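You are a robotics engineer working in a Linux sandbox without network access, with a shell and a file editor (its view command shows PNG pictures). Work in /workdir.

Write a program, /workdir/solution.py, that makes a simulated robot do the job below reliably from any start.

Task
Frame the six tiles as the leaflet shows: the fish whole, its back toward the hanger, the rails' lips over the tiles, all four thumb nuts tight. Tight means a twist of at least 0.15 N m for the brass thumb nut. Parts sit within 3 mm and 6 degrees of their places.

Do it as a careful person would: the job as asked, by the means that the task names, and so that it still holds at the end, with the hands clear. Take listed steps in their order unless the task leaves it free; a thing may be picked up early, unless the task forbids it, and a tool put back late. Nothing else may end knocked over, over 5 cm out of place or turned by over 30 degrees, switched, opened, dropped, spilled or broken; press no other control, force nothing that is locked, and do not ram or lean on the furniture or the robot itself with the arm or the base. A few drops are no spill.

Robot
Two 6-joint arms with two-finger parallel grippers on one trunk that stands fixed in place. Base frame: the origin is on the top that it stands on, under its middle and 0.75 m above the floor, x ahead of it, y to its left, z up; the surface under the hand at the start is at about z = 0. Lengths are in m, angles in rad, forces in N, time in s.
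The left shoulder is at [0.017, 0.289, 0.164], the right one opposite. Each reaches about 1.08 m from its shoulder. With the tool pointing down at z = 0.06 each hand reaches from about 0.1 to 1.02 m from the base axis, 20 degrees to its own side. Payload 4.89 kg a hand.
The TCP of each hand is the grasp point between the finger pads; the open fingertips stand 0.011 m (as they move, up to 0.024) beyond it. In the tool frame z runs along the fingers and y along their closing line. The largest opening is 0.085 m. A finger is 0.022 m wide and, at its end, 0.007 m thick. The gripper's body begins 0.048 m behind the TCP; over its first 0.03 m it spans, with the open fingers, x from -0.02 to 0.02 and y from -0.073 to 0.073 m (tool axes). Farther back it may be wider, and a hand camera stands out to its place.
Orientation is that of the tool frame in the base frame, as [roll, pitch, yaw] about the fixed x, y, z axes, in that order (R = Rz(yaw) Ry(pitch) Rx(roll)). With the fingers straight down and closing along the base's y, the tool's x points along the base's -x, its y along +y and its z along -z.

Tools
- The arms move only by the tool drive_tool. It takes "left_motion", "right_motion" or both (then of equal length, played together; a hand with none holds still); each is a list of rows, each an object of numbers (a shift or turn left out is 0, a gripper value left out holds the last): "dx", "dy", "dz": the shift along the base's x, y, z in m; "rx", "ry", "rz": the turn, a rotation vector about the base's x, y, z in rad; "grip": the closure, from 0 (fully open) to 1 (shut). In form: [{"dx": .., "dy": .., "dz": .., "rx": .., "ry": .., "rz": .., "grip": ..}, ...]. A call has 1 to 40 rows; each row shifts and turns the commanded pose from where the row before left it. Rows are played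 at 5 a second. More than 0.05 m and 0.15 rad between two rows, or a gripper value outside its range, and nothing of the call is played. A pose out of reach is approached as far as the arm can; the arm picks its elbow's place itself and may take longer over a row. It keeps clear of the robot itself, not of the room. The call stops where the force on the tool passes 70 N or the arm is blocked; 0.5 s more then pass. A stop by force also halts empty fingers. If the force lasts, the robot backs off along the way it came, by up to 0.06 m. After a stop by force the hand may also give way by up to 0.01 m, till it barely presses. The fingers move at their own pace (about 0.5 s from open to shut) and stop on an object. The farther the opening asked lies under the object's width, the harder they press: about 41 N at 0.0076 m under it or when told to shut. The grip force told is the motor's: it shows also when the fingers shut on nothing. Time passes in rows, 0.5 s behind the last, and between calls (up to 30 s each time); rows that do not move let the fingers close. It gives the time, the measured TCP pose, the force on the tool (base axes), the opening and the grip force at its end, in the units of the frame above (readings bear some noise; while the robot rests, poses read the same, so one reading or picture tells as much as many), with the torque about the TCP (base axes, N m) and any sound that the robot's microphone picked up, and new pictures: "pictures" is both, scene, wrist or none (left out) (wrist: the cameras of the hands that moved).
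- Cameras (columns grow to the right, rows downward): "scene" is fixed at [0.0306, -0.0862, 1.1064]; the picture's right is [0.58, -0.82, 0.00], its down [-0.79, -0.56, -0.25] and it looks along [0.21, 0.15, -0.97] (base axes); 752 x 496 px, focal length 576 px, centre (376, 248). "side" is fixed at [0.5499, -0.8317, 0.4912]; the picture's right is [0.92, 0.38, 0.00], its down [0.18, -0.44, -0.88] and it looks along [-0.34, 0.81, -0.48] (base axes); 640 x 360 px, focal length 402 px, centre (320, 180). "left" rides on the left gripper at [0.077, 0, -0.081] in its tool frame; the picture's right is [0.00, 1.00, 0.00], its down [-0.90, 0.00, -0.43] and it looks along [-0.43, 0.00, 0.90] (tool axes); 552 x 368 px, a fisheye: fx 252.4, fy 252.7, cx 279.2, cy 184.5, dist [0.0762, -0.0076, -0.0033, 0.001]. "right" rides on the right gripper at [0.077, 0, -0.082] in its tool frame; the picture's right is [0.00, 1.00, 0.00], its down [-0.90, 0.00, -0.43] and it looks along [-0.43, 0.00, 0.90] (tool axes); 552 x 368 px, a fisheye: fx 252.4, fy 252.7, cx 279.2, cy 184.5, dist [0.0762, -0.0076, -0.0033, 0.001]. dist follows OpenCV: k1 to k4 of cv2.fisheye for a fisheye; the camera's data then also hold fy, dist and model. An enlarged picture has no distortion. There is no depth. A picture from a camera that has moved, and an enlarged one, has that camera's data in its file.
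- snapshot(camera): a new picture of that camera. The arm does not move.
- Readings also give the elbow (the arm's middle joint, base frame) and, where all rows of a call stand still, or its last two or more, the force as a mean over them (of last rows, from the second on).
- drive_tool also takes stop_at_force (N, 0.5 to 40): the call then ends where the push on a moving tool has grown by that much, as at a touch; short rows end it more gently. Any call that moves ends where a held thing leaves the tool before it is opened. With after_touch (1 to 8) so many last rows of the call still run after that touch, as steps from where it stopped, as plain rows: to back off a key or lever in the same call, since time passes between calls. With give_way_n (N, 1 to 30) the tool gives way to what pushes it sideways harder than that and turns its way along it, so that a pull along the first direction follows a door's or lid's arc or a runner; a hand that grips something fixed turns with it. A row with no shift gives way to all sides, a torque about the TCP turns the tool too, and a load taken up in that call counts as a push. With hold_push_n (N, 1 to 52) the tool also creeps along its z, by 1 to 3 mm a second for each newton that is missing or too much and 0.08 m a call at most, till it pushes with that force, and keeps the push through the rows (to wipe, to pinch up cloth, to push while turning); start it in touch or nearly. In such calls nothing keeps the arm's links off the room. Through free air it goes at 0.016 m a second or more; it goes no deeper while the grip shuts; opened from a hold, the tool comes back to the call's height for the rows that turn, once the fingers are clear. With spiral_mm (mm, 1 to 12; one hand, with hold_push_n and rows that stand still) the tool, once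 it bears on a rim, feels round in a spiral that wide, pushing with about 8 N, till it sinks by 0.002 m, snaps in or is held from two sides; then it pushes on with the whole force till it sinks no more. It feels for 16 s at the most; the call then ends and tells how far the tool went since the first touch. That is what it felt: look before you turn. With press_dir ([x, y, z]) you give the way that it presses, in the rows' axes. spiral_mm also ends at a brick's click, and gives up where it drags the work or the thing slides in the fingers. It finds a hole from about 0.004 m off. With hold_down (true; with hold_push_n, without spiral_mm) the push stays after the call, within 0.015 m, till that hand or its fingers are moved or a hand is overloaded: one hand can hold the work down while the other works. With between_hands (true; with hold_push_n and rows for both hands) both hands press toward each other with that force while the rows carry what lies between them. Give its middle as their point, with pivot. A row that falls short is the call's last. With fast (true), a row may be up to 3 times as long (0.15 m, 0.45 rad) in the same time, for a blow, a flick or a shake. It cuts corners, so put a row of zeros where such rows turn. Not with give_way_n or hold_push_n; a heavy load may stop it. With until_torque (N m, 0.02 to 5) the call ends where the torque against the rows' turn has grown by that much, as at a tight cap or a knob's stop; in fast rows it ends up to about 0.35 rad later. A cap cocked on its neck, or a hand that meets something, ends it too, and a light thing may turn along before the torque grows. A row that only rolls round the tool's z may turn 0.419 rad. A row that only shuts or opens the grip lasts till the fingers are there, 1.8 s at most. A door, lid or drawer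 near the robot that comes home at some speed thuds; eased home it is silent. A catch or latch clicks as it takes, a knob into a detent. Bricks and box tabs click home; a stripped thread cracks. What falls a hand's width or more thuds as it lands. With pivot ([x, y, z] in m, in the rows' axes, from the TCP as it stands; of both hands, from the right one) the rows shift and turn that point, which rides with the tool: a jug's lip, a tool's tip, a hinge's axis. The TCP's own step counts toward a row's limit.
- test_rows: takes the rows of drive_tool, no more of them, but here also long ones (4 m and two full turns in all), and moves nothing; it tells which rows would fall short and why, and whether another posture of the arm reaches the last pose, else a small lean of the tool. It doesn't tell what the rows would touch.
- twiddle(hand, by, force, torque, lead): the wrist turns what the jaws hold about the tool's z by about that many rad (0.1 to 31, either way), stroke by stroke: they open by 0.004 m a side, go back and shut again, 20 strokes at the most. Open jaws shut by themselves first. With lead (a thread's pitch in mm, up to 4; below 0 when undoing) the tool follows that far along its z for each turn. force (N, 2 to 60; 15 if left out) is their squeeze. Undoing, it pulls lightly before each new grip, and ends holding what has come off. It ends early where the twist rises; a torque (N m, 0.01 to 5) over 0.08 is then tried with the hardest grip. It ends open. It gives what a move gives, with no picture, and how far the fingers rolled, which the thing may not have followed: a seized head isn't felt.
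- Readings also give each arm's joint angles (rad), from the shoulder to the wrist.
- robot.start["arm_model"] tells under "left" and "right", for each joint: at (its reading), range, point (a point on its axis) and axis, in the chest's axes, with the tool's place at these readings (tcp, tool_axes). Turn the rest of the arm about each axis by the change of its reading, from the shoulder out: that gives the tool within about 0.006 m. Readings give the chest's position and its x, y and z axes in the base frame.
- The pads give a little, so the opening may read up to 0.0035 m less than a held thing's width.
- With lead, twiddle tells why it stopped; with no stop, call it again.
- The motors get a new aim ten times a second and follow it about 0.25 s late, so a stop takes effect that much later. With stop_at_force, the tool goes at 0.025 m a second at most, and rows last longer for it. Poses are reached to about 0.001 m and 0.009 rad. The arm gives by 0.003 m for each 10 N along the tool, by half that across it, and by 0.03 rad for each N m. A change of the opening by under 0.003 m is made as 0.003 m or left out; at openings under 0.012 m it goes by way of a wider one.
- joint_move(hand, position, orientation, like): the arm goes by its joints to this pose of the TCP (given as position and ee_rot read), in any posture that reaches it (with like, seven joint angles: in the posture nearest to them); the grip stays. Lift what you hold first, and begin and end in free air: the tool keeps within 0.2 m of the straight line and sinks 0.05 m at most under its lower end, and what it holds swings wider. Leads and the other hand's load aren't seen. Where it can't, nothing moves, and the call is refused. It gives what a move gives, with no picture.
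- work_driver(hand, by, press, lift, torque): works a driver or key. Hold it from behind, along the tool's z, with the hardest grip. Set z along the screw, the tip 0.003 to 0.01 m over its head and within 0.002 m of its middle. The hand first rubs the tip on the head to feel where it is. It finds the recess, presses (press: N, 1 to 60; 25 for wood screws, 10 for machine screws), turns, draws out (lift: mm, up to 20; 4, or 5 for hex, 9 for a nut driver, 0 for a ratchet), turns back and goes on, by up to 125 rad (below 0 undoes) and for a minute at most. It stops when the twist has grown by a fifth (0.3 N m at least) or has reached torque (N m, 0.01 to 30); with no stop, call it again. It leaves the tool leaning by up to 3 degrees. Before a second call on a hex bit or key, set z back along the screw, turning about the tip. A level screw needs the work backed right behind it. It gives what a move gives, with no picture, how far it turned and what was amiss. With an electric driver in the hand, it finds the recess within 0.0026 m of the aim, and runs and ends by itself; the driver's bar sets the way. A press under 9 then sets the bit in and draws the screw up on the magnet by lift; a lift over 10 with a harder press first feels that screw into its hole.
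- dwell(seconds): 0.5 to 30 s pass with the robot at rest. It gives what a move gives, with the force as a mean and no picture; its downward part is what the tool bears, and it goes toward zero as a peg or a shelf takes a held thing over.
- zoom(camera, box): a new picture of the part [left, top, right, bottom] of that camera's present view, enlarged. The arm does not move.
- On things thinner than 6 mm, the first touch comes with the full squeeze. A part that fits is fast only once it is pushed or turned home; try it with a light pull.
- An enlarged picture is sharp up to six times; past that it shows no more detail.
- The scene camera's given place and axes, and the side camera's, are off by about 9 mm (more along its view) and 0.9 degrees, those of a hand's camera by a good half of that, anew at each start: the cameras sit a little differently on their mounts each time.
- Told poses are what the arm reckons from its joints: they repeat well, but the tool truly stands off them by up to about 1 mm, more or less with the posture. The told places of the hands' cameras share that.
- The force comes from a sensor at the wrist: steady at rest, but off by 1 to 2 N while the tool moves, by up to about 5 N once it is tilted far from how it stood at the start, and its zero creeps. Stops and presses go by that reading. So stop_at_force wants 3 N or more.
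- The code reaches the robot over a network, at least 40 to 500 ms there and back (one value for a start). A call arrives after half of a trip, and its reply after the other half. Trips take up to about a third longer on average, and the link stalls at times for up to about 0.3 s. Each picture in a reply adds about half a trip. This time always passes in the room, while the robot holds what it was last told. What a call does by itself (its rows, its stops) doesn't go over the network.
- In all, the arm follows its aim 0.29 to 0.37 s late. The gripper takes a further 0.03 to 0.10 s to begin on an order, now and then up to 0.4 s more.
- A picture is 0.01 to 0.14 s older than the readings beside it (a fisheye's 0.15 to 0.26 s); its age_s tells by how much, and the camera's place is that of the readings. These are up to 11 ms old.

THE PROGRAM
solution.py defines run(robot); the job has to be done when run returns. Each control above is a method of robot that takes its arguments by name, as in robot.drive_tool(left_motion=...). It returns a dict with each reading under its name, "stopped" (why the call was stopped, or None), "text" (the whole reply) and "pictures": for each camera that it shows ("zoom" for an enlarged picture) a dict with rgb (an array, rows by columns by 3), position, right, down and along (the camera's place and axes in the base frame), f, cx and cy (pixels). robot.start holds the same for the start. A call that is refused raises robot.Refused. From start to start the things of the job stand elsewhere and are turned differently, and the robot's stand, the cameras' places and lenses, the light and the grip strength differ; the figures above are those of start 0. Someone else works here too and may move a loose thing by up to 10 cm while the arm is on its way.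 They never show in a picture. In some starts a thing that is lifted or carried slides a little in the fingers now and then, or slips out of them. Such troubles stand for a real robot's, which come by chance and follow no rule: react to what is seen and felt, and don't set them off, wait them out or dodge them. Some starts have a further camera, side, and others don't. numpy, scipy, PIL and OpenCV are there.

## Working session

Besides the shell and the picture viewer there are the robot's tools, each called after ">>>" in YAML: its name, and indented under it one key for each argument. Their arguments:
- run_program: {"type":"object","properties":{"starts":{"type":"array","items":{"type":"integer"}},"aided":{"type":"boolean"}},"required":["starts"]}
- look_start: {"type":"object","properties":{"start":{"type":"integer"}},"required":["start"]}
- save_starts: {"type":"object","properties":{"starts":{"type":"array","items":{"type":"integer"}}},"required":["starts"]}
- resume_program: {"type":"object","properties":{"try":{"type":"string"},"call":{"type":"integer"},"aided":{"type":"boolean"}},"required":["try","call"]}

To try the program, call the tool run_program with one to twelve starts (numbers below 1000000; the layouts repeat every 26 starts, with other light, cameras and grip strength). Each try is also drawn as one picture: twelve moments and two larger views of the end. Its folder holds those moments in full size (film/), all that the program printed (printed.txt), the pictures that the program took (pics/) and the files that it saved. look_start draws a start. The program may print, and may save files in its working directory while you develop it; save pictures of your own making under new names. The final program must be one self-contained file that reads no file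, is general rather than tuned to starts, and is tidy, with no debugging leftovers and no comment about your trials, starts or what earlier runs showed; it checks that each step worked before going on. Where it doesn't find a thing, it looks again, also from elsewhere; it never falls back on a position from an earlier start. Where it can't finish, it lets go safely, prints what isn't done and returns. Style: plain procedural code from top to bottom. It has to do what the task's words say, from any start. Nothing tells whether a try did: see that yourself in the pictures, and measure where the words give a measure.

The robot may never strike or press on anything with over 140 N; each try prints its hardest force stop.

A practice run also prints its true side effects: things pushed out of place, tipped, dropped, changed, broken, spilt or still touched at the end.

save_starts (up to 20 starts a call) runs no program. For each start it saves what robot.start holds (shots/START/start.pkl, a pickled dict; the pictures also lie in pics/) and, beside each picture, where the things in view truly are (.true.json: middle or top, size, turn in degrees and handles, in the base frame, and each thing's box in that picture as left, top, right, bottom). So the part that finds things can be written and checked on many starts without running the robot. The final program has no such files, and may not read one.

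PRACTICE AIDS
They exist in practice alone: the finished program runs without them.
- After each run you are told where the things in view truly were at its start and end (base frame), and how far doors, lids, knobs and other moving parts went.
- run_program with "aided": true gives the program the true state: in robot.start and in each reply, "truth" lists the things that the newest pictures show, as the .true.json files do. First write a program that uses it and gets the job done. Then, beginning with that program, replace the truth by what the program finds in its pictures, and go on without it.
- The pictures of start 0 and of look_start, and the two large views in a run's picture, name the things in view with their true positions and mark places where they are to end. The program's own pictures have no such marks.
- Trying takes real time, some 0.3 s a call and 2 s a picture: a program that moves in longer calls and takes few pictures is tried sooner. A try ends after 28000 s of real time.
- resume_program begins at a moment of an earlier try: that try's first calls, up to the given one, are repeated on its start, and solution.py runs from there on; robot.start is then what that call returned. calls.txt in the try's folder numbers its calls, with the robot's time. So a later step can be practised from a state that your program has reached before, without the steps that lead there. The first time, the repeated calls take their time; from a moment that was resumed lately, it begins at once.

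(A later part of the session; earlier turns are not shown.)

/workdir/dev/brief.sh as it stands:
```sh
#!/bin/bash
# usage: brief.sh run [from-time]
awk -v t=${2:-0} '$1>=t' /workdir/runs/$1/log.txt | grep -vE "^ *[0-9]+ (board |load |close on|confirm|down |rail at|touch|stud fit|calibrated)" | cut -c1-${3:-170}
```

```bash
cd /workdir; cat src/00_head.py; sed -n '/^def find_board/,$p' src/35_find.py; cat src/55_calibrate.py
```

```text
"""Frames six picture tiles on their backboard: tiles, short rails, long rails, then the thumb nuts."""

from functools import cache
from itertools import islice, product

import cv2
import numpy as np
from numpy.linalg import inv
from scipy import fft
from scipy.ndimage import gaussian_filter1d
from scipy.optimize import least_squares
from scipy.spatial.distance import cdist
from scipy.spatial.transform import Rotation

MM = 0.001
HANDS = ("left", "right")
STUDS = [(x * 87.1 * MM, y * 61.6 * MM) for x, y in ((1, 1), (-1, -1), (1, -1), (-1, 1))]
BOARD_TOP = 14 * MM
FRAME_TOP = 29 * MM
PIXEL_CENTRE = 0.5
FISHEYE_RIM = 1.1
EDGE_NOISE = 0.5
REACHES = (1.5, 1.0, 0.6, 0.4)
WIDE_REACHES = (4.0, 2.5) + REACHES
SCENE_ERROR = 0.03
DRAWN_BACK = 0.38
FULL_GAP = 85.2 * MM
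AIM_STEP = np.repeat([MM, np.radians(0.5)], 3)
FAR_AWAY = np.array([[1, 0, 0, -9], [0, 1, 0, 0], [0, 0, 1, 0], [0, 0, 0, 1.0]])
SPOT_SCALE = np.repeat([1, 0.2], 3)
TOOL_TO_HAND = np.diag([-1.0, 1.0, -1.0])

ARM_BASE = {"left": np.array([0.06, 0.42]), "right": np.array([0.06, -0.42])}
INWARD = {"left": -1, "right": 1}
HAND_LENGTH = 0.242
WRIST_ASIDE = 0.134
WRIST_RANGE = 2.9
ARMS_APART = 0.025
AMPLE = 0.025
POLE = np.array([(0, 0, z, 0.053) for z in (0.0, 0.02, 0.04)] + [(0, 0, 0.075, 0.037)]
                + [(x, y, 0.0975, 0.015) for x in np.arange(-0.056, 0.065, 0.015) for y in (-0.015, 0, 0.015)]
                + [(0.015 - 0.24 * z, 0, z, 0.025) for z in np.arange(0.11, 0.8, 0.025)])
LEAFLET = (0.42, 0.145, 0.265)
PALLOR = (-4, 0, 4)
WALL_BEHIND_LEAFLET = 0.19
OUTSKIRTS = [np.sort(np.array([(x, side * y, -1), (2, side * 2, z)]), axis=0)
             for x, y, z in ((0.5, 0.42, 0.08), (-0.2, 0.59, 0.1), (0.2, 0.6, 0.28), (-2, 0, 0.046))
             for side in (-1, 1)]
TRAVEL_HEIGHTS = (0.085, 0.105, 0.125, 0.15)
FREE_PACE = 0.045
CARRYING_PACE = 0.03
TURNING_PACE = 0.14
BUMP = 10
PARKING_HEIGHT = 0.33
TILE_PITCH = 51 * MM
TILE_PLACES = {"pink": (0, 1), "blue": (-1, 1), "yellow": (1, 1),
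               "purple": (0, -1), "green": (-1, -1), "orange": (1, -1)}

# For each kind: the grip's offset across the part, the width gripped, the fingertips' height and the hand's turns.
GRIPS = {"tile": (0, 48 * MM, 4.5 * MM, 4), "short rail": (2.1 * MM, 25.8 * MM, 10 * MM, 2),
         "long rail": (2.1 * MM, 25.8 * MM, 10 * MM, 2), "nut": (0, 24 * MM, 5 * MM, 18)}
HOVER = {"tile": 13 * MM, "short rail": 30 * MM, "long rail": 26 * MM, "nut": 28 * MM}
SLIDES = [[0] * 6] + [[26 * MM * tip, 0, -3 * MM, 0, tip, 0] for tip in (0, -0.09, 0.09)]
SLIGHT_TILT = np.radians(2)
DITHERS = np.array([(0, 0), (1, 0), (-1, 0), (0, 1), (0, -1)]) * MM
RUBBING = [(radius * np.cos(turn), radius * np.sin(turn))
           for radius in (1.3 * MM, 2 * MM) for turn in np.arange(12) * np.pi / 6] + [(0, 0)]
SHUT_FINGERS = np.array([11, 9.8]) * MM
THREAD_PITCH = 1 * MM
LONGEST_RUN = 50
TIGHT = 0.17
AMPLY_TIGHT = 0.23
TIGHTENING_STEP = np.radians(4)
BOARD_SPREADS = [2 * MM, 2 * MM, MM, 0.003, 0.003, 0.02]
HANDIEST_PLACE = (0.3, 0)
TOW = 42 * MM
DRIFT = 4 * MM
STUD_GAP = 18 * MM
STAND_OFF = 9 * MM
OFF_THE_RIBS = 1.5 * MM
RIB_PLAY = 0.8 * MM
GRIP_PLAY = 10 * MM
LEANS = np.radians([0, 15, -15, 30, -30, 50, -45])
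RAIL_SLIDES = np.array([0, -22, 22, -40, 40]) * MM
LAYING_TILTS = np.radians(list(product(range(-45, 56, 5), range(-55, 56, 5))))
STEEPEST_GRIP = 0.72
MEETING_PLACES = [(x, y) for x in (0.3, 0.24, 0.36) for y in (0, 0.08, -0.08, 0.16, -0.16, 0.24, -0.24)]
WIDEST_MEETING = np.radians(130)
MEETING_RUN_UP = 0.1
STROKES = np.radians([140, 100, 70, 45])

# The leaflet's picture, in mm from its middle with the tiles pushed together, and its colours.
FISH_BACK = [(-62.7, 0), (-60, 5), (-56, 9.2), (-50, 13.5), (-43, 17), (-34, 20.2), (-24, 22.8), (-11, 23), (-2, 21.2),
             (15.2, 15.5), (32, 6.5), (41, 0)]
FISH_FINS = [[(-11.5, 23), (15.3, 39.2), (15.3, 10)], [(-7.3, -23), (10.7, -38.3), (12, -10)],
             [(35.5, 0), (64.5, 29.2), (57.3, 0), (64.5, -29.2)]]
FISH_SPOTS = [(-17.1, 11.8), (-3.2, 6.5), (10.8, 7.5), (27.5, 2.6),
              (-18.5, -5.7), (-6.1, -12.9), (7.6, -5.7), (20, -4.5)]
FISH_EYE = (-46, 6.3)
FISH_LINES = [[(-35.2, 18), (-31, 10), (-28.7, 3), (-28.7, -3), (-31, -10), (-35.2, -18)], [(-60, -4), (-51, -7.7)]]
WEEDS = [[(x + 2.2 * np.cos((y + 26.5) / 2.5), y) for y in range(-46, -23)] for x in (-63.1, -54, 36.7)]
BUBBLES = [((-53.8, 37.6), 3.7), ((-61.7, 25.3), 2.5)]
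PAINTS = {"blue": (62, 108, 165), "pink": (212, 130, 152), "yellow": (205, 175, 52), "green": (78, 135, 66),
          "purple": (128, 90, 165), "orange": (212, 115, 46), "white": (220, 216, 198), "line": (55, 54, 50),
          "spot": (165, 110, 82)}
BENCH = np.array([(-0.07, -0.58), (0.62, 0.58)])
GRAIN = 2 * MM
STEEPEST_SLANT = np.radians(52)

# For each kind: how well its outline has to match, and how like it the thing has to look.
CERTAINTY = {"tile": (0.55, 0.6), "long rail": (0.62, 0.35), "short rail": (0.62, 0.35), "nut": (0.7, 0.65)}
TINTS = {"tile": (0, 0, 0), "long rail": (-1, -2, 0), "short rail": (-1, -2, 0), "nut": (0, 4, -4)}
KIT = {"tile": 6, "long rail": 2, "short rail": 2, "nut": 4}

# Where the left hand stands to look over its half of the bench, as x, y and yaw; the right hand mirrors it.
LOOKOUTS = [(0.37, 0.11, 0), (0.38, 0.36, 0), (0.3, 0.38, np.pi), (0.13, 0.2, np.pi / 2), (0.19, 0.08, np.pi),
            (0.24, 0.24, 0), (0.45, 0.33, np.pi / 2), (0.22, 0.46, np.pi), (0.1, 0.14, -np.pi / 2)]
LOOKOUT_HEIGHT = 0.22
FAN = (0, 0.4, -0.4, 0.8, -0.8)
GLANCES = np.array([(0.02, 0.045, 0.02), (-0.05, 0, 0.03), (0.02, -0.045, 0.02), (0.05, 0, 0.04)])
PATCHES = list(product((0.08, 0.24, 0.4), np.arange(-0.48, 0.49, 0.16)))
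STRAY_REACH = 0.13
HEAVIEST_PART = 1.7
STEEPEST_BIND = 0.35
SHOVE = 25 * MM

# For each kind: the shift, height, tilt and turn within which a part that has fallen counts as lying in a slot.
SLOT_REACH = {"tile": (11 * MM, 3.5 * MM, 0.08, 0.25), "short rail": (3 * MM, 2.5 * MM, 0.06, 0.05),
              "long rail": (3 * MM, 2.5 * MM, 0.06, 0.05), "nut": (2 * MM, 7.5 * MM, 0.12, np.inf)}
MOST_ATTEMPTS = 30
MOST_SEARCHES = 2
OUTLOOKS = np.float32([(np.sqrt(1 - z * z) * np.cos(2.4 * n), np.sqrt(1 - z * z) * np.sin(2.4 * n), z)
                       for n, z in enumerate(np.linspace(-0.99, 0.99, 100))])

cell = {}
def find_board(view, area, certainty):
    """The board's pose, by its outline and its brass hanger, or None."""
    plan = from_above(view, area, BOARD_TOP)
    if plan is None:
        return None
    score, pose = best_matches(plan[0], edge_field(*plan[1:]), outline_stencils("board"), 1, 0)[0]
    if score < certainty:
        return None
    hung = [way for way in (pose, pose @ pose_at(yaw=np.pi)) if has_hanger(view, way)]
    if len(hung) == 1:
        return hung[0]
    return None if cell["board"] is None else same_way_round(pose)


def find_leaflet(view):
    """The pose of the leaflet's foot, where a pale sheet rises from the wood, or None."""
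    plan = from_above(view, BENCH + [(0.3, 0), (0.05, 0)], 0.0)
    if plan is None:
        return None
    (flat, colours, shown), (width, depth, height) = plan, LEAFLET
    wood = np.median(colours[shown] @ PALLOR)
    cells, stencils = lattice([-0.261] * 2, [0.261] * 2, GRAIN), {}
    for turn in np.radians(np.arange(-114, -65, 2)):
        x, y = np.moveaxis(cells @ pose_at(yaw=turn)[:2, :2], -1, 0)
        sheet = (abs(x) < width / 2) & (y > 0) & (y < 0.03)
        around = (abs(x) < width / 2 + 0.04) & (abs(y) < 0.03) & ~sheet
        stencils[turn] = sheet / sheet.sum() - around / around.sum()
    score, foot = best_matches(flat, np.clip(colours @ PALLOR - wood, 0, 1) * shown, stencils, 1, 0)[0]
    sloping = foot @ small_move([0, 0, 0, np.arctan2(height, depth), 0, 0])
    colours, shown = colours_at(view, sloping, lattice((-width, 0), (width, 0.14), GRAIN), 0.0)
    columns = ((np.clip(colours @ PALLOR - wood, 0, 1) - 0.5) * shown).mean(axis=0)
    covered = np.convolve(columns, np.ones(round(width / GRAIN)), "valid")
    return foot @ pose_at(covered.argmax() * GRAIN - width / 2) if score > 0.3 else None

# ---------------------------------------------------------------- getting bearings

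def board_points(margin):
    return outline_corners(SHAPES["board"], cell["board"], margin)


def area_round(pose, reach):
    return pose[:2, 3] + [[-reach], [reach]]


def scene_views():
    """The scene camera's views with the arms parked in one way after another, as each way hides other things."""
    for number in (2, 1, 0, 3, 4):
        for hand in HANDS + HANDS[:1]:
            park(hand, parking_spots(hand)[number])
        yield look("scene")


def overview():
    """The board and the leaflet as the scene camera sees them; None for one that it doesn't find."""
    board = leaflet = None
    for view in scene_views():
        board = find_board(view, BENCH, 0.65) if board is None else board
        leaflet = find_leaflet(view) if leaflet is None else leaflet
        if board is not None and leaflet is not None:
            return levelled(fit_flat(view, "board", board)[0], 0), leaflet
    return board, leaflet


def viewing_spot(hand, place, number):
    """One of nine spots over a place, high and low and all round, if it leaves the arm ample room."""
    over = spot_at(*place[:2, 3], (0.19, 0.11)[number % 2])
    over[3] = polar_of(hand, over)[0] + np.radians(37.5) * (number - 4)
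    side = (0.055, 0.055, -0.055, -0.055)[number % 4]
    offsets = [(-0.03, side), (0.02, side), (-0.03, -side), (0.02, -side), (0, 0), (0.05, 0)]
    spots = [spot_at(*moved(pose_of(over), [x, y, 0]), over[3]) for x, y in offsets]
    return next((spot for spot in spots if clearance(hand, spot, FULL_GAP, travelling=True) > 0.02), None)


def sight_board(view):
    """The board's pose in the frame of a camera that is not yet calibrated, or None."""
    pose = find_board(view, area_round(cell["board"], 0.25), 0.4)
    if pose is None:
        return None
    for reach in (8 * MM, 3 * MM):
        pose, share = fit_pose([view], SHAPES["board"], pose, [0.01] * 3 + [0.02] * 3, reach, 0.03, WIDE_REACHES)
    return inv(view["pose"]) @ pose if share > 0.55 else None


def solve_mount(cameras, sightings):
    """The camera's correction and the board's x, y and yaw that agree best with these sightings."""
    corners = [(x, y, 0.02) for x, y in STUDS]

    def misses(x):
        gaps = [moved(camera @ small_move(x) @ sighting, corners) - moved(pose_at(x[6], x[7], 0, x[8]), corners)
                for camera, sighting in zip(cameras, sightings)]
        return np.concatenate([np.ravel(gaps), 0.1 * x[:6]])

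    guess = cameras[-1] @ sightings[-1]
    return least_squares(misses, [0] * 6 + [*guess[:2, 3], yaw_of(guess)], loss="cauchy", f_scale=2 * MM).x


def calibrate_hand(hand):
    """Finds how the hand's camera sits on its mount, and where the board lies, from views all round."""
    views, cameras, sightings = [], [], []
    for number in range(9):
        spot = viewing_spot(hand, cell["board"], number)
        if spot is None or not travel(hand, spot, FULL_GAP):
            continue
        view = look(hand, board_points(0.025 if views else 0.06))
        sighting = sight_board(view)
        if sighting is None:
            continue
        views.append(view)
        cameras.append(view["pose"] @ inv(cell["correction"][hand]))
        sightings.append(sighting)
        rough = solve_mount(cameras, sightings)
        cell["correction"][hand], cell["board"] = small_move(rough), pose_at(rough[6], rough[7], 0, rough[8])
    if len(views) < 5:
        return False
    for view, camera in zip(views, cameras):
        view["pose"] = camera @ cell["correction"][hand]

    def place(x, view):
        return view["pose"] @ inv(small_move(x)) @ inv(view["pose"]) @ cell["board"] @ pose_at(x[6], x[7], 0, x[8])

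    x, share = fit_edges(views, SHAPES["board"], place, [0.005] * 3 + [0.01] * 6)
    cell["correction"][hand] = cell["correction"][hand] @ small_move(x)
    cell["board"] = cell["board"] @ pose_at(x[6], x[7], 0, x[8])
    note("calibrated", hand, len(views), share)
    return share > 0.55


def get_bearings():
    """Finds the board and the leaflet and calibrates the cameras on the board. Tells whether a hand can work."""
    for hand in HANDS:
        start = spot_of(hand)
        move(hand, np.array([min(start[0], DRAWN_BACK), *start[1:]]))
    for _ in range(3):
        board, leaflet = overview()
        if board is None:
            continue
        cell["board"], cell["leaflet"] = board, None if leaflet is None else pose_at(-SCENE_ERROR) @ leaflet
        cell["hands"] += [hand for hand in HANDS if hand not in cell["hands"] and calibrate_hand(hand)]
        if len(cell["hands"]) == 2 and apart(cell["board"], board) < 2 * SCENE_ERROR:
            break
    if not cell["hands"] or board is None:
        return False
    shift, camera = cell["board"] @ inv(same_way_round(board)), cell["lens"]["scene"]["pose"]
    cell["correction"]["scene"] = inv(camera) @ shift @ camera
    cell["home"], cell["leaflet"] = cell["board"][:2, 3], None if leaflet is None else shift @ leaflet
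    return True
```

```bash
cd /workdir; dev/brief.sh 043_start71 | tail -60; ls runs/043_start71; dev/brief.sh 042_start60 | head -20
```

```text
 273 slot yellow tile [1.0, -0.6, 0.8, -0.0, -0.8, -0.0] 0.7
 273 STATE 163 purple tile real 142
 273 plan detour right [0.234, 0.39, 0.024, -1.666, 0.262, 0.0] [0.23, 0.328, 0.024, -1.666, 0.262, 0.0] 1 None
 299 set down [229.9, 330.2, 0.3, -0.1, 0.1, -5.4] True 0.313
 302 STATE 177 purple tile real 153
 302 plan purple tile right [0.23, 0.33, 0.026, 1.476, -0.0, 0.0] [0.216, 0.019, 0.04, 0.064, -0.0, 0.0] 1 0
 336 slot purple tile [-0.1, 0.5, -0.6, 0.7, -0.5, -0.4] 0.699
 336 STATE 200 green tile real 170
 336 plan green tile right [0.082, 0.247, 0.026, -0.171, -0.0, 0.0] [0.204, 0.07, 0.04, 1.64, -0.0, 0.0] 1 0
 368 slot green tile [-0.4, -9.7, -2.1, -0.3, 0.4, -0.1] 0.873
 375 nudge [0.0, -1.0] 9.72 1.06
 380 slot green tile [-0.4, 1.0, -2.1, -0.2, -0.0, 0.1] 0.946
 380 STATE 232 orange tile real 191
 380 plan orange tile right [0.333, 0.194, 0.026, 1.058, -0.0, 0.0] [0.212, -0.035, 0.04, -1.505, -0.0, 0.0] 1 0
 410 slot orange tile [-0.4, -8.1, -0.4, -0.0, 0.1, -0.5] 0.845
 418 nudge [0.0, -1.0] 8.31 0.885
 423 slot orange tile [-0.0, 0.7, -0.7, 0.3, -0.0, -0.0] 0.943
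 423 STATE 263 short rail at the tail real 212
 423 plan short rail at the tail left [0.159, -0.241, 0.033, 0.201, -0.0, 0.0] [0.248, -0.065, 0.047, 0.066, -0.0, 0.0] 1 0
 469 slot short rail at the tail [-0.1, -1.0, 0.9, 0.1, 0.4, 0.2] 0.73
 469 STATE 287 short rail at the tail real 230
 469 plan detour right [0.204, -0.323, 0.029, 0.185, 0.524, 0.0] [0.206, -0.271, 0.029, 0.185, 0.524, 0.0] 1 None
 496 set down [200.4, -270.1, 0.2, -0.2, -0.1, -169.2] True 0.154
 498 STATE 301 short rail at the tail real 240
 498 plan short rail at the head left [0.201, -0.272, 0.033, 0.189, -0.0, 0.0] [0.236, 0.107, 0.047, 0.063, -0.0, 0.0] 1 0
 535 slot short rail at the head [-0.7, -0.7, 0.1, -0.5, -0.2, -0.0] 0.763
 535 STATE 324 long rail at the back real 257
 535 plan long rail at the back left [0.405, -0.128, 0.033, 1.328, -0.0, 0.0] [0.301, 0.026, 0.047, 1.636, -0.0, 0.0] 1 0
 567 rubbed [0.718, -1.125, 5.578, -1.118, 5.0, 8.593] [-1.6, -0.4, 10.9] [0.0, 0.17, -0.01]
 580 rubbed [0.027, -0.544, 5.696, 0.2, -2.535, 4.627] [0.0, -2.6, 3.4] [0.05, 0.05, 0.05]
 588 rubbed [0.927, -0.844, 4.396, -0.8, 2.465, 2.627] [-1.3, -0.1, 10.6] [-0.01, 0.11, 0.01]
 603 rubbed [0.97, -0.398, 3.444, -0.447, 3.753, 3.814] [-1.4, 1.7, 7.9] [0.08, 0.04, -0.05]
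 608 slot long rail at the back [-0.6, -0.7, 1.5, 0.1, 0.3, -0.5] 0.541
 608 STATE 369 long rail at the back real 306
 608 plan long rail at the belly left [0.412, 0.191, 0.033, 1.51, -0.0, 0.0] [0.184, 0.018, 0.047, 1.643, -0.0, 0.0] 1 0
 636 rubbed [-0.425, -0.218, 0.051, 2.711, -2.0, 5.593] [-0.9, -1.5, 1.7] [0.16, 0.12, 0.04]
 643 slot long rail at the belly [-1.1, -0.3, 0.2, -0.1, -0.2, -0.1] 0.792
 643 STATE 392 thumb nut 1 real 324
 643 plan thumb nut 3 left [0.131, -0.081, 0.029, 1.396, -0.0, 0.0] [0.187, -0.069, 0.058, 1.297, -0.0, 0.0] 1 2.44
 773 run down 38.5 True [0.4, 0.8, -6.0, 60.0, -3.0, 0.0]
 793 tight [0.07, 0.1, 0.11, 0.14, 0.19, 0.18, 0.16, 0.1, 0.05, 0.02, 0.14, 0.07, 0.03, 0.08, 0.19, 0.25] 0.02
 797 slot thumb nut 3 [0.2, -0.3, 0.1, -0.5, -0.8, 0.0] 0.852
 797 STATE 469 thumb nut 1 real 427
 797 plan thumb nut 1 left [0.021, -0.194, 0.029, 1.047, -0.0, 0.0] [0.312, -0.058, 0.058, 0.948, -0.0, 0.0] 1 2.44
 911 run down 30.4 True [0.1, -0.3, -5.0, 53.0, -2.0, -2.185]
 915 tight [0.19, 0.23, 0.25] 0.01
 918 slot thumb nut 1 [-0.1, -0.2, 0.6, 0.6, 0.7, 0.0] 0.672
 918 STATE 526 thumb nut 1 real 505
 918 plan thumb nut 4 left [0.479, -0.247, 0.029, 0.698, -0.0, 0.0] [0.298, 0.116, 0.058, 0.604, -0.0, 0.0] 1 2.44
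1058 run down 41.1 True [-0.5, 0.8, -3.9, 11.0, -6.0, -0.0]
1067 tight [0.18, 0.13, 0.11, 0.07, 0.02, 0.13, 0.2, 0.24] 0.02
1071 slot thumb nut 4 [0.4, -0.3, -0.3, 0.3, -0.0, 0.0] 0.569
1071 STATE 597 thumb nut 1 real 617
1071 plan detour left [0.098, 0.007, 0.027, 0.349, 0.524, 0.0] [0.145, -0.118, 0.027, 0.349, 0.524, 0.0] 1 None
1095 set down [140.6, -119.1, -0.4, 0.0, -0.2, 0.2] True -0.342
1098 STATE 611 thumb nut 1 real 629
1098 plan thumb nut 2 left [0.141, -0.119, 0.029, 0.353, -0.0, 0.0] [0.176, 0.106, 0.058, 0.254, -0.0, 0.0] 1 2.44
1224 run down 38 True [-0.7, 0.3, -5.9, 17.0, -0.0, -3.185]
1233 tight [0.16, 0.16, 0.1, 0.08, 0.04, 0.14, 0.2, 0.24] 0.02
1236 slot thumb nut 2 [0.3, -0.4, 0.1, -1.0, -0.6, 0.0] 0.736
D.pkl
calls.txt
film
film.png
log.txt
pics
printed.txt
solution.py
state_104.pkl
state_128.pkl
state_163.pkl
state_177.pkl
state_200.pkl
state_232.pkl
state_263.pkl
state_287.pkl
state_301.pkl
state_324.pkl
state_369.pkl
state_392.pkl
state_469.pkl
state_526.pkl
state_597.pkl
state_611.pkl
state_79.pkl
 153 STATE 86 pink tile real 100
 153 plan pink tile left [0.205, 0.043, 0.026, -1.438, -0.0, 0.0] [0.206, -0.176, 0.04, 0.61, -0.0, 0.0] 1 0
 195 slot pink tile [-0.0, -0.5, -0.3, 0.0, 0.4, -0.3] 0.823
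 195 STATE 110 blue tile real 116
 195 plan blue tile left [0.431, 0.23, 0.026, -0.111, -0.0, 0.0] [0.248, -0.145, 0.04, -2.533, -0.0, 0.0] 1 0
 228 slot blue tile [1.5, -0.6, -1.2, -0.0, 0.1, 0.1] 0.925
 228 STATE 136 yellow tile real 132
 228 plan detour right [0.142, 0.261, 0.023, -0.399, -0.0, 0.0] [0.17, 0.18, 0.023, -0.399, -0.0, 0.0] 1 None
 264 set down [169.7, 180.4, -0.1, -0.2, 0.6, -112.7] True -0.0599
 266 STATE 151 yellow tile real 146
 266 plan yellow tile left [0.17, 0.18, 0.026, 1.174, -0.0, 0.0] [0.162, -0.205, 0.04, 0.611, -0.0, 0.0] 1 0
 312 slot yellow tile [-0.2, 0.0, -0.5, -0.0, 0.8, -0.2] 0.866
 312 STATE 179 purple tile real 164
 312 plan purple tile left [0.365, 0.032, 0.026, 1.217, -0.0, 0.0] [0.173, -0.13, 0.04, -0.96, -0.0, 0.0] 1 0
 347 slot purple tile [0.5, -0.4, -0.8, 0.9, -0.2, 0.1] 0.866
 347 STATE 208 green tile real 180
 347 plan green tile left [0.3, 0.3, 0.026, -1.702, -0.0, 0.0] [0.212, -0.094, 0.04, 0.612, -0.0, 0.0] 1 0
 377 slot green tile [0.3, -8.9, -0.5, -0.3, -0.3, 0.3] 0.873
 383 nudge [0.0, -1.0] 9.01 0.596
 387 slot green tile [0.4, 0.7, -0.3, 0.1, -0.5, -0.1] 0.946
```

```bash
cd /workdir; sed -n '/^def rub/,/^def drag/p;/^def line_up/,/^def seat_nut/p;/^def measure_slot/,$p' src/80_handle.py; cat src/90_job.py; awk '$1>=535 && $1<=610' runs/043_start71/log.txt | cut -c1-200
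```

```text
def rub(hand, trace, push):
    """Pushes down and moves the hand through these points, which are in the board's axes and start where it is."""
    steps = np.diff([(0, 0), (0, 0), *trace], axis=0)
    play(hand, [row_of(cell["board"][:3, :2] @ step, [0, 0, 0]) for step in steps], hold_push_n=push)


def drag(hand, top, shift):
def line_up(hand, kind, load, target):
    """Brings the load over its target, measuring both till they stay put. Gives the hand's spot for it to sit there."""
    for _ in range(3):
        before, start, measured = cell["board"], spot_of(hand), measure_load(hand, load)
        view = measured and locate_board(hand, measured)
        if view is None or differ(before, cell["board"], 0.015, 0.15):
            return None
        place = view["board"] @ target
        if kind == "nut":
            close = look(hand, outline_corners(SHAPES["stud"], place, 0.008), measured)
            stud, share = fit_pose([close], SHAPES["stud"], place, [MM, MM, 1e-5, 1e-4, 1e-4, 1e-4], 1.5 * MM)
            note("stud fit", inv(hand_pose(hand)) @ stud @ inv(place) @ hand_pose(hand), share)
            place = stud if share > 0.6 else place
        held = measured[1]
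        if kind == "nut" or held[2, 2] > np.cos(SLIGHT_TILT):
            held = levelled(held, held[2, 3])
        goal = spot_for(levelled(place, target[2, 3]) @ inv(held), start[3])
        settle(hand, goal + spot_at(z=HOVER[kind]))
        if (np.abs(spot_of(hand) - start)[:4] < [3 * MM, 3 * MM, 15 * MM, 0.04]).all():
            break
    return goal


def seat_tile(hand, goal, offset):
    """Sets a tile down and, with a light push on it, rubs it in between the ribs and up to those that it is near."""
    left = lower(hand, goal[2] - 3 * MM, 4) - goal[2]
    if left > 4 * MM:
        note("caught", left * 1000)
        return False
    to_and_fro = [] if abs(offset[0]) > 0.5 * MM else [(x * MM, 0) for x in (2, 2, -2, -2, 0)]
    inward = -np.sign(offset.round(3)) * (np.abs(offset) < STAND_OFF / 2)
    rub(hand, [*to_and_fro, inward * (OFF_THE_RIBS + RIB_PLAY)], 4)
    note("down", left * 1000, (spot_of(hand) - goal)[2] * 1000, cell["board"][:3, :2].T @ (spot_of(hand) - goal)[:3] * 1000, cell["reading"][hand + "_ft_force"])
    return True


def seat_rail(hand, goal, outward):
    """Slips a rail over its studs, rubbing it round where it catches on them or on a lap, and draws it outward."""
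    for aim, enough, force in ((9.5 * MM, 13 * MM, 4), (-2 * MM, 3.5 * MM, 8)):
        z = lower(hand, goal[2] + aim, force)
        note("rail at", (spot_of(hand) - goal) * 1000, cell["reading"][hand + "_ft_force"], cell["reading"][hand + "_moment"])
        if z > goal[2] + enough:
            rub(hand, RUBBING, force + 2)
            note("rubbed", (spot_of(hand) - goal) * 1000, cell["reading"][hand + "_ft_force"], cell["reading"][hand + "_moment"])
        if spot_of(hand)[2] > goal[2] + enough:
            return False
        if aim > 0:
            move(hand, spot_of(hand) + spot_at(*1.5 * MM * outward))
    return True


def seat_nut(hand, goal):
def measure_slot(hand, slot):
    """Measures the part in a slot anew. Tells whether it was found there."""
    view = locate_board(hand)
    if view is None:
        return False
    view["blockers"] += fitted(but=slot)
    kind, home, yaw = slot["kind"], view["board"] @ slot["pose"], yaw_of(slot["offset"])
    spreads = [2 * MM] * 3 + [0.03, 0.03, 1e-4 if kind == "nut" else 0.03]
    if kind == "tile":
        turns = np.linspace(0, yaw, 1 + int(abs(yaw) / 0.04))
        pose = match_face(view, slot["colour"], [home @ pose_at(yaw=turn) for turn in turns])
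        if pose is None:
            return False
        pose, share = fit_pose([view], SHAPES[kind], pose, spreads, reaches=REACHES[1:])
    else:
        pose, share = fit_pose([view], SHAPES[kind], home @ slot["offset"], spreads, 3 * MM, spreads[-1])
    note("slot", slot["name"], inv(home) @ pose, share)
    if share > 0.4:
        slot["offset"] = inv(home) @ pose
    return share > 0.4


def nudge(hand, slot, outward, proud):
    """Pushes a tile that stands proud of its place by that much inward, with the shut fingers."""
    way = cell["board"][:3, :2] @ outward
    square = yaw_of(cell["board"]) + np.round((spot_of(hand)[3] - yaw_of(cell["board"])) / (np.pi / 2)) * np.pi / 2
    reach = np.abs(way @ pose_at(yaw=square)[:3, :2]) @ SHUT_FINGERS
    edge = moved(cell["board"] @ slot["pose"], [*24 * MM * outward, 3 * MM + fingertip_drop(0)]) + reach * way
    end = spot_at(*edge - RIB_PLAY * way, square)
    behind = end + spot_at(*way * (proud + 5 * MM))
    move(hand, at_height(behind, end[2] + 0.025), gap=0)
    settle(hand, at_height(behind, end[2] + 0.025))
    if lower(hand, end[2], 4) < end[2] + 2 * MM:
        move(hand, end, pace=0.003, stop_at_force=8)
        note("nudge", outward, proud * 1000, (spot_of(hand) - end)[:3] @ way * 1000)
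        move(hand, behind)
    lift(hand)


def true_up(hand, slot):
    """Draws a laid tile off a rib that it lies on, and pushes it in till it leaves room for the rails.

    Tells whether it was found in its slot.
    """
    (column, row), start, home = TILE_PLACES[slot["colour"]], spot_of(hand), cell["board"] @ slot["pose"]
    sides = [np.array(side, float) for side in ((0, row), (column, 0)) if any(side)]
    free = [side for side in sides if from_things(np.r_[moved(home, [*32 * MM * side, 9 * MM]), 0], fitted()) > 0]
    ribs = [-side for side in sides] if column else [np.array(side, float) for side in ((0, -row), (1, 0), (-1, 0))]
    for _ in range(5):
        if not insist(hand, lambda: measure_slot(hand, slot)):
            return False
        corners = outline_corners(SHAPES["tile"], slot["offset"])[:, :2]
        overlaps = [(corners @ side).max() - 24 * MM for side in ribs]
        proud = [(corners @ side).max() - 24 * MM for side in free]
        if max(overlaps) > 2.5 * MM:
            shift = -sum(side * (overlap + MM * abs(side @ sum(sides)))
                         for side, overlap in zip(ribs, overlaps) if overlap > 2 * MM)
            note("drag", shift * 1000)
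            drag(hand, moved(cell["board"] @ slot["pose"] @ slot["offset"], [0, 0, 10 * MM]), shift)
        elif max(proud, default=0) > 1.1 * MM:
            nudge(hand, slot, free[np.argmax(proud)], max(proud))
        else:
            break
        move(hand, start, gap=GRIPS["tile"][1] + GRIP_PLAY)
    return True


def finish(hand, slot, stroke, unloaded):
    """With the hand on the part in a slot or over it: screws a nut on, lets go, trues a tile up, and checks on it."""
    kind, tight = slot["kind"], False
    if holds(hand, GRIPS[kind][1]):
        if kind == "nut":
            bears = run_down(hand, stroke)
            tight = bears and tighten(hand, stroke, unloaded)
            slot.update(idle=not bears, offset=pose_at(z=0 if bears else 3 * MM))
        set_gap(hand, GRIPS[kind][1] + 5 * MM)
    lift(hand)
    found = true_up(hand, slot) if kind == "tile" else insist(hand, lambda: measure_slot(hand, slot))
    height = slot["offset"][2, 3]
    home = tight if kind == "nut" else not differ(slot["offset"], np.eye(4), 2.8 * MM, 0.07)
    slot["idle"] = slot["idle"] and height > 4.5 * MM
    slot["filled"] = tight or found and lies_in(slot, cell["board"] @ slot["pose"] @ slot["offset"])
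    slot["done"] = slot["filled"] and home and height < 2.8 * MM
    if not slot["filled"]:
        mislay(cell["board"] @ slot["pose"], True)

# ---------------------------------------------------------------- the job

def choices(parts, ways_in):
    """The plans for getting one of the parts to a slot, best first. A part that has gone astray is fetched first."""
    strays = [part for part in parts if not lies_flat(part)]
    direct = [] if strays else plans(parts, ways_in)
    best = direct[0]["ease"] if direct else 0.0
    if best >= 0.6 * max(put[0] for _, put in ways_in):
        return direct
    return [plan for plan in detours(strays or parts, ways_in) if plan["ease"] > best] + direct


def doubt_tiles():
    """Has the tiles looked over again, as long as a rail is still to come."""
    cell["shaken"] = False
    for step in cell["steps"][:len(TILE_PLACES)] if vacant(cell["steps"][-2]) else ():
        step[0]["done"] = False


def carry_out(plan):
    """With the hand over the plan's part: takes it, and fits it in its slot or lays it in a better place."""
    hand, part, slot, grip = plan["hand"], plan["part"], plan["slot"], plan["grip"]
    kind, width = part["kind"], grip_width(part["kind"], grip)
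    gap, load = open_gap(kind, grip), (SHAPES[kind], inv(grip))
    if lies_flat(part) and not confirm(hand, part, plan["pick"]) or not grasp(hand, part, grip):
        return
    cell["shaken"] |= apart(part["pose"], cell["board"]) < STRAY_REACH and not lies_flat(part)
    if plan["meeting"] and holds(hand, width) and hand_over(plan):
        return set_down(other(hand), part, plan["second"], plan["put"])
    if slot and holds(hand, width) and travel(hand, aloft(plan["put"], gap, load), gap, load, [plan["put"]]):
        slot.update(offset=inv(cell["board"] @ slot["pose"]) @ pose_of(plan["put"]) @ load[1], idle=False)
        unloaded = cell["reading"][hand + "_moment"][2]
        if bring_down(hand, slot, load):
            slot["filled"] = True
            return finish(hand, slot, plan["stroke"], unloaded)
        cell["shaken"] = True
    if not holds(hand, width):
        note("DROPPED", kind, spot_of(hand))
        return mislay(hand_pose(hand), True)
    if slot is None and not plan["meeting"]:
        return set_down(hand, part, grip, plan["put"], plan["pick"])
    cell["failures"].append((hand, plan["pick" if slot is None else "put"]))
    set_down(hand, part, grip, plan["pick"])


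def revisit(slot):
    """Goes back to a part that lies in its slot but is not done."""
    kind = slot["kind"]
    gap = GRIPS[kind][1] + GRIP_PLAY
    for _, hand, number, spot, stroke, _ in sorted(puts(slot), key=lambda put: put[5] - 4 * put[0])[:6]:
        if travel(hand, aloft(spot, gap), gap, later=[spot]):
            unloaded = cell["reading"][hand + "_moment"][2]
            if kind == "nut" and insist(hand, lambda: measure_slot(hand, slot)):
                seat = cell["board"] @ slot["pose"] @ pose_at(z=max(slot["offset"][2, 3], 0) + MM)
                close_on(hand, spot_for(seat @ grips(kind)[number], spot[3]), gap)
            return finish(hand, slot, stroke, unloaded)


def fill(step):
    """Tries the best plans for a step till the hand gets to a part. If there is no plan, shoves a part aside."""
    parts, ways_in = candidates(step[0]), [(slot, put) for slot in vacant(step) for put in puts(slot)]
    if not parts or not ways_in:
        return
    options = choices(parts, ways_in)
    for plan in options[:8]:
        hand, kind = plan["hand"], step[0]["kind"]
        gap, load = open_gap(kind, plan["grip"]), (SHAPES[kind], inv(plan["grip"]))
        note("plan", plan["slot"]["name"] if plan["slot"] else "handover" if plan["meeting"] else "detour", hand, plan["pick"], plan["put"], plan["ease"], plan.get("stroke"))
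        later = [] if plan["meeting"] else [aloft(plan["put"], gap, load), plan["put"]]
        if travel(hand, aloft(plan["pick"], gap, load), gap, later=[plan["pick"], *later]):
            return carry_out(plan)
        cell["failures"].append((hand, plan["pick"]))
    if not options:
        shove(min(parts, key=lies_flat))


def work_on(step):
    """Makes one attempt to get on with a step."""
    unfinished = [slot for slot in step if slot["filled"] and not slot["done"]]
    if unfinished:
        return revisit(unfinished[0])
    make_sure(step)
    if not all_at_hand(step) and cell["searches"] < MOST_SEARCHES:
        look_for(step)
    elif cell["shaken"] and all(map(lies_flat, cell["parts"])):
        doubt_tiles()
    else:
        fill(step)


def slots_done():
    return sum(slot["done"] for step in cell["steps"] for slot in step)


def assemble():
    """Works on the first step that isn't done, again and again, for as long as the job gets on."""
    roomy, most_done, setbacks = FAR_AWAY, 0, 0
    while setbacks < MOST_ATTEMPTS:
        steps, done = [step for step in cell["steps"] if not all(slot["done"] for slot in step)], slots_done()
        if not steps:
            return
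        if differ(roomy, cell["board"], DRIFT, 0.04) and (not cramped() or tow_board() or setbacks > 1):
            roomy = cell["board"]
        work_on(steps[0])
        cell["attempts"] += 1
        setbacks = 0 if slots_done() > most_done else setbacks + (slots_done() <= done)
        most_done = max(most_done, slots_done())


def stand_clear():
    """Sets down whatever a hand still holds, and parks the arms."""
    for hand in HANDS:
        if gap_of(hand) > 5 * MM and cell["reading"][hand + "_finger_force"] > 10:
            lower(hand, 0.02, 4)
            let_go(hand, gap_of(hand) + 5 * MM)
    for hand in HANDS + HANDS[:1]:
        park(hand, parking_spots(hand)[0])


def run(robot):
    begin(robot)
    try:
        if get_bearings():
            search(kit_complete)
            assemble()
    except robot.Refused as refusal:
        print("The robot refused a call:", refusal)
    stand_clear()
    undone = [slot["name"] + (" (laid, but not checked off)" if slot["filled"] else "")
              for step in cell["steps"] for slot in step if not slot["done"]]
    print("Not done: " + ", ".join(undone) if undone else "The frame is finished.")
 535 board moved [-0.1, -0.3, 0.9, -0.3, -0.2, -0.4]
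 535 board [241.7, 21.6, 0.4, -0.4, 0.1, -86.2] 0.712 0.681 [0.428, -0.002, -0.541]
 535 slot short rail at the head [-0.7, -0.7, 0.1, -0.5, -0.2, -0.0] 0.763
 535 STATE 324 long rail at the back real 257
 535 plan long rail at the back left [0.405, -0.128, 0.033, 1.328, -0.0, 0.0] [0.301, 0.026, 0.047, 1.636, -0.0, 0.0] 1 0
 540 confirm long rail None 0.568 [1.2, 1.0, 0.2, 0.0, 0.1, -0.2]
 548 close on left [0.094, -0.021, -0.594, -3.87, 2.0, -3.593] 0.0259 23.2
 553 load [-0.1, 0.5, -0.2, 0.1, 0.8, 0.1] 0.86 [0.86, 0.85, 0.817, 0.753, 0.761]
 553 board moved [0.6, 0.9, 0.4, 0.2, -0.0, -0.3]
 553 board [242.5, 21.5, 0.5, 0.1, -0.1, -86.3] 0.747 0.829 [-0.408, -0.091, 0.028]
 558 rail at [-0.182, -0.425, 9.278, 0.882, -2.0, 3.593] [0.5, 0.1, -0.7] [0.01, 0.08, 0.03]
 561 rail at [0.518, -0.725, 7.478, 0.882, -2.0, 3.593] [0.3, -0.2, -1.0] [0.05, 0.08, -0.01]
 567 rubbed [0.718, -1.125, 5.578, -1.118, 5.0, 8.593] [-1.6, -0.4, 10.9] [0.0, 0.17, -0.01]
 569 load [-1.5, 0.5, 0.3, 0.1, -3.2, 0.1] 0.951 [0.951, 0.951, 0.717, 0.851, 0.527]
 569 board doubtful 0.675 0.362
 569 board moved [0.0, -0.2, 0.0, 0.1, -0.1, -0.0]
 569 board [242.3, 21.6, -0.0, -0.0, -0.2, -86.3] 0.675 0.675 [-0.119, -0.017, -0.017]
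 573 rail at [0.127, 0.556, 14.296, 1.2, -0.535, 2.627] [0.5, -0.2, 0.9] [-0.03, 0.07, 0.03]
 580 rubbed [0.027, -0.544, 5.696, 0.2, -2.535, 4.627] [0.0, -2.6, 3.4] [0.05, 0.05, 0.05]
 582 rail at [0.827, -0.444, 4.896, 1.2, 1.465, 2.627] [1.2, -0.7, -0.3] [-0.04, 0.09, 0.03]
 588 rubbed [0.927, -0.844, 4.396, -0.8, 2.465, 2.627] [-1.3, -0.1, 10.6] [-0.01, 0.11, 0.01]
 590 load [-1.4, 0.2, -0.2, 0.0, -3.9, -0.1] 0.706 [0.706, 0.706, 0.557, 0.584, 0.485]
 590 board doubtful 0.679 0.316
 590 board moved [-0.6, 0.1, -0.5, 0.1, -0.1, 0.2]
 590 board [242.3, 22.3, -0.4, -0.0, -0.2, -86.0] 0.679 0.835 [-0.132, 0.001, 0.024]
 594 rail at [-0.13, 0.002, 9.944, 0.553, 4.753, 3.814] [-0.1, -0.2, -0.6] [0.05, -0.02, 0.03]
 597 rail at [0.97, -0.298, 3.944, -0.447, 3.753, 3.814] [-0.8, 0.5, 1.3] [0.06, 0.01, -0.05]
 603 rubbed [0.97, -0.398, 3.444, -0.447, 3.753, 3.814] [-1.4, 1.7, 7.9] [0.08, 0.04, -0.05]
 608 board doubtful 0.686 0.302
 608 board moved [0.1, 0.8, 0.7, 0.1, -0.2, 0.1]
 608 board [243.2, 22.3, 0.7, -0.0, -0.3, -85.9] 0.686 0.587 [0.003, -0.415, -0.39]
 608 slot long rail at the back [-0.6, -0.7, 1.5, 0.1, 0.3, -0.5] 0.541
 608 STATE 369 long rail at the back real 306
 608 plan long rail at the belly left [0.412, 0.191, 0.033, 1.51, -0.0, 0.0] [0.184, 0.018, 0.047, 1.643, -0.0, 0.0] 1 0
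```

View /workdir/runs/043_start71/film.png

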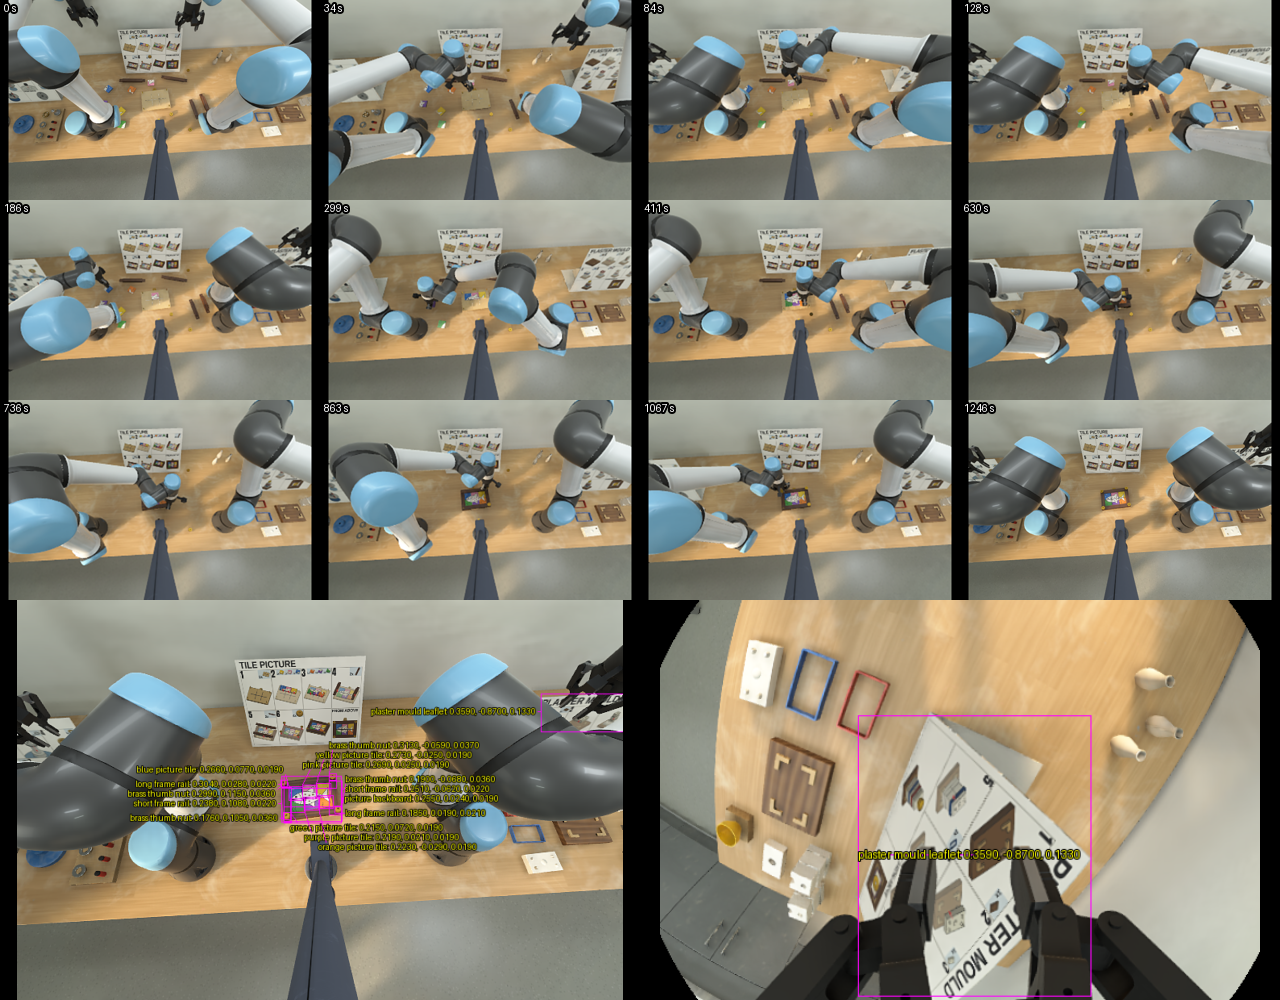

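```bash
cd /workdir; ls runs/043_start71/pics | grep png | wc -l; awk '{print}' runs/043_start71/calls.txt | sed -n '335,372p;520,527p' | cut -c1-150; ls runs/043_start71/pics | grep png | tail -30; cat src/20_shapes.py
```

```text
119
335 553.3 s dwell
336 553.5 s zoom
337 553.9 s zoom
338 555.2 s drive_tool
339 556.3 s drive_tool
340 558.2 s drive_tool
341 559.3 s drive_tool
342 560.7 s drive_tool
343 566.8 s drive_tool
344 567.9 s drive_tool
345 569.1 s dwell
346 569.3 s zoom
347 569.7 s zoom
348 570.1 s snapshot
349 571.5 s drive_tool
350 573.4 s drive_tool
351 579.5 s drive_tool
352 580.5 s drive_tool
353 581.8 s drive_tool
354 587.9 s drive_tool
355 589.0 s drive_tool
356 590.2 s dwell
357 590.4 s zoom
358 590.8 s zoom
359 591.2 s snapshot
360 592.7 s drive_tool
361 594.4 s drive_tool
362 595.5 s drive_tool
363 597.1 s drive_tool
364 603.3 s drive_tool
365 605.4 s drive_tool
366 606.5 s drive_tool
367 607.7 s dwell
368 607.9 s zoom
369 608.4 s snapshot
370 611.0 s drive_tool
371 612.2 s dwell
372 612.4 s zoom
520 912.5 s drive_tool
521 913.6 s drive_tool
522 914.7 s drive_tool
523 916.0 s drive_tool
524 917.1 s drive_tool
525 918.3 s dwell
526 918.5 s zoom
527 921.5 s drive_tool
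415_left.png
418_zoom.png
426_zoom.png
427_zoom.png
428_left.png
438_zoom.png
439_left.png
442_zoom.png
450_zoom.png
451_zoom.png
452_zoom.png
520_zoom.png
523_zoom.png
533_zoom.png
534_zoom.png
535_zoom.png
580_zoom.png
583_zoom.png
591_zoom.png
592_zoom.png
593_left.png
594_zoom.png
653_zoom.png
654_left.png
657_zoom.png
671_zoom.png
679_zoom.png
680_zoom.png
681_zoom.png
736_zoom.png

# ---------------------------------------------------------------- shapes
# A shape has its origin under its middle. Lines, ribs and rings are its edges, boxes and posts hide what lies
# behind them, and its bulk is what the fingers keep off.

def shape_of(outline, boxes=(), posts=(), rings=(), lines=(), ribs=(), bulk=None):
    """A shape from measures in mm. The edges of its boxes count among its lines, but for the seams between them."""
    lines = [np.array(line, float) for line in lines]
    for low, high in boxes:
        corners = [np.where(pick, high, low) for pick in np.ndindex(2, 2, 2)]
        edges = [np.array([corners[i], corners[i | bit]]) for i in range(8) for bit in (1, 2, 4) if not i & bit]
        lines += [edge for edge in edges if sum(from_box(edge.mean(axis=0), box) < 0.01 for box in boxes) == 1]
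    return {"outline": np.array(outline) * MM, "boxes": [np.array(box) * MM for box in boxes],
            "posts": [np.array(post) * MM for post in posts], "lines": [line * MM for line in lines],
            "rings": [(*np.array(ring[:4]) * MM, ring[4]) for ring in rings],
            "ribs": [np.array(rib) * MM for rib in ribs], "bulk": np.array(bulk or [outline]) * MM}


def rail_shape(hole, lip, lap_bottom, lap_top):
    """A rail along x, its lip toward +y, with a half lap and a hole at either end."""
    end, body = hole + 10.8, hole - 11.4
    return shape_of([(-end, -11, 0), (end, 15, 15)],
                    boxes=[[(-body, -10.8, 0), (body, 10.8, 15)], [(-lip, 10.8, 11), (lip, 15, 15)],
                           [(body, -10.8, lap_bottom), (end, 10.8, lap_top)],
                           [(-end, -10.8, lap_bottom), (-body, 10.8, lap_top)]],
                    rings=[(side * hole, 0, z, 3.6, 24) for side in (-1, 1) for z in (lap_bottom, lap_top)])


def board_shape():
    corners = [(97.8, 72.4, 14), (-97.8, 72.4, 14), (-97.8, -72.4, 14), (97.8, -72.4, 14)]
    studs = [(x / MM, y / MM) for x, y in STUDS]
    return shape_of([(-98, -72.5, 0), (98, 72.5, 37)],
                    lines=[(corners[i - 1], corners[i]) for i in range(4)],
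                    ribs=[[(-70, 0, 16.2), (70, 0, 16.2)]] + [[(x, -45, 16.2), (x, 45, 16.2)] for x in (-25.5, 25.5)],
                    posts=[(x, y, 2.85, 14, 35.5) for x, y in studs],
                    rings=[(x, y, 37.1, 1.9, 10) for x, y in studs],
                    bulk=[[(-98, -72.5, 0), (98, 72.5, 14)], [(-15, 72.5, 0), (15, 94.5, 10)]]
                    + [[(x - 3, y - 3, 0), (x + 3, y + 3, 37)] for x, y in studs])


def fingertip_drop(gap):
    """How far the fingertips stand under the TCP at this opening."""
    return float(np.interp(gap / MM, [0, 24.5, 34.3, 48.5, 64.3, 85], [23.8, 23.6, 22.8, 21.1, 17.8, 11])) * MM


def gripper_shape(gap):
    """What of a gripper may hide things, in the hand's frame: z up, y along the closing line, the camera at -x."""
    half, tip = gap / MM / 2, -fingertip_drop(gap) / MM
    finger = [[(-11.7, half - 0.7, tip - 0.7), (11.7, half + 8.5, tip + 38)],
              [(-10, half, tip + 12), (10, half + 17, tip + 38)],
              [(-20, 7, tip + 36), (20, half + 45, 60)]]
    mirrored = [[(low[0], -high[1], low[2]), (high[0], -low[1], high[2])] for low, high in finger]
    return shape_of([(-20, -73, tip), (20, 73, 140)], boxes=finger + mirrored + [[(-30, -45, 46), (30, 45, 140)]])


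def outline_corners(shape, pose, margin=0.0):
    low, high = shape["outline"] + [[-margin, -margin, 0], [margin, margin, 0]]
    return moved(pose, [np.where(pick, high, low) for pick in np.ndindex(2, 2, 2)])


SHAPES = {
    "board": board_shape(),
    "stud": shape_of([(-3, -3, 0), (3, 3, 8.1)], posts=[(0, 0, 2.85, 0.5, 6.5)], rings=[(0, 0, 8.1, 1.9, 20)]),
    "tile": shape_of([(-24, -24, 0), (24, 24, 10)], boxes=[[(-23.9, -23.9, 0), (23.9, 23.9, 10)]]),
    "short rail": rail_shape(61.6, 45.8, 0, 7.5),
    "long rail": rail_shape(87.1, 75.1, 7.5, 15),
    "nut": shape_of([(-12, -12, 0), (12, 12, 14)], posts=[(0, 0, 11.9, 5, 13.5), (0, 0, 7.6, 0.5, 5)],
                    rings=[(0, 0, 14, 3.28, 48), (0, 0, 14, 11.3, 44), (0, 0, 4.4, 11.6, 44), (0, 0, 0, 7.6, 20),
                           (0, 0, 0, 3.28, 48)]),
}
```

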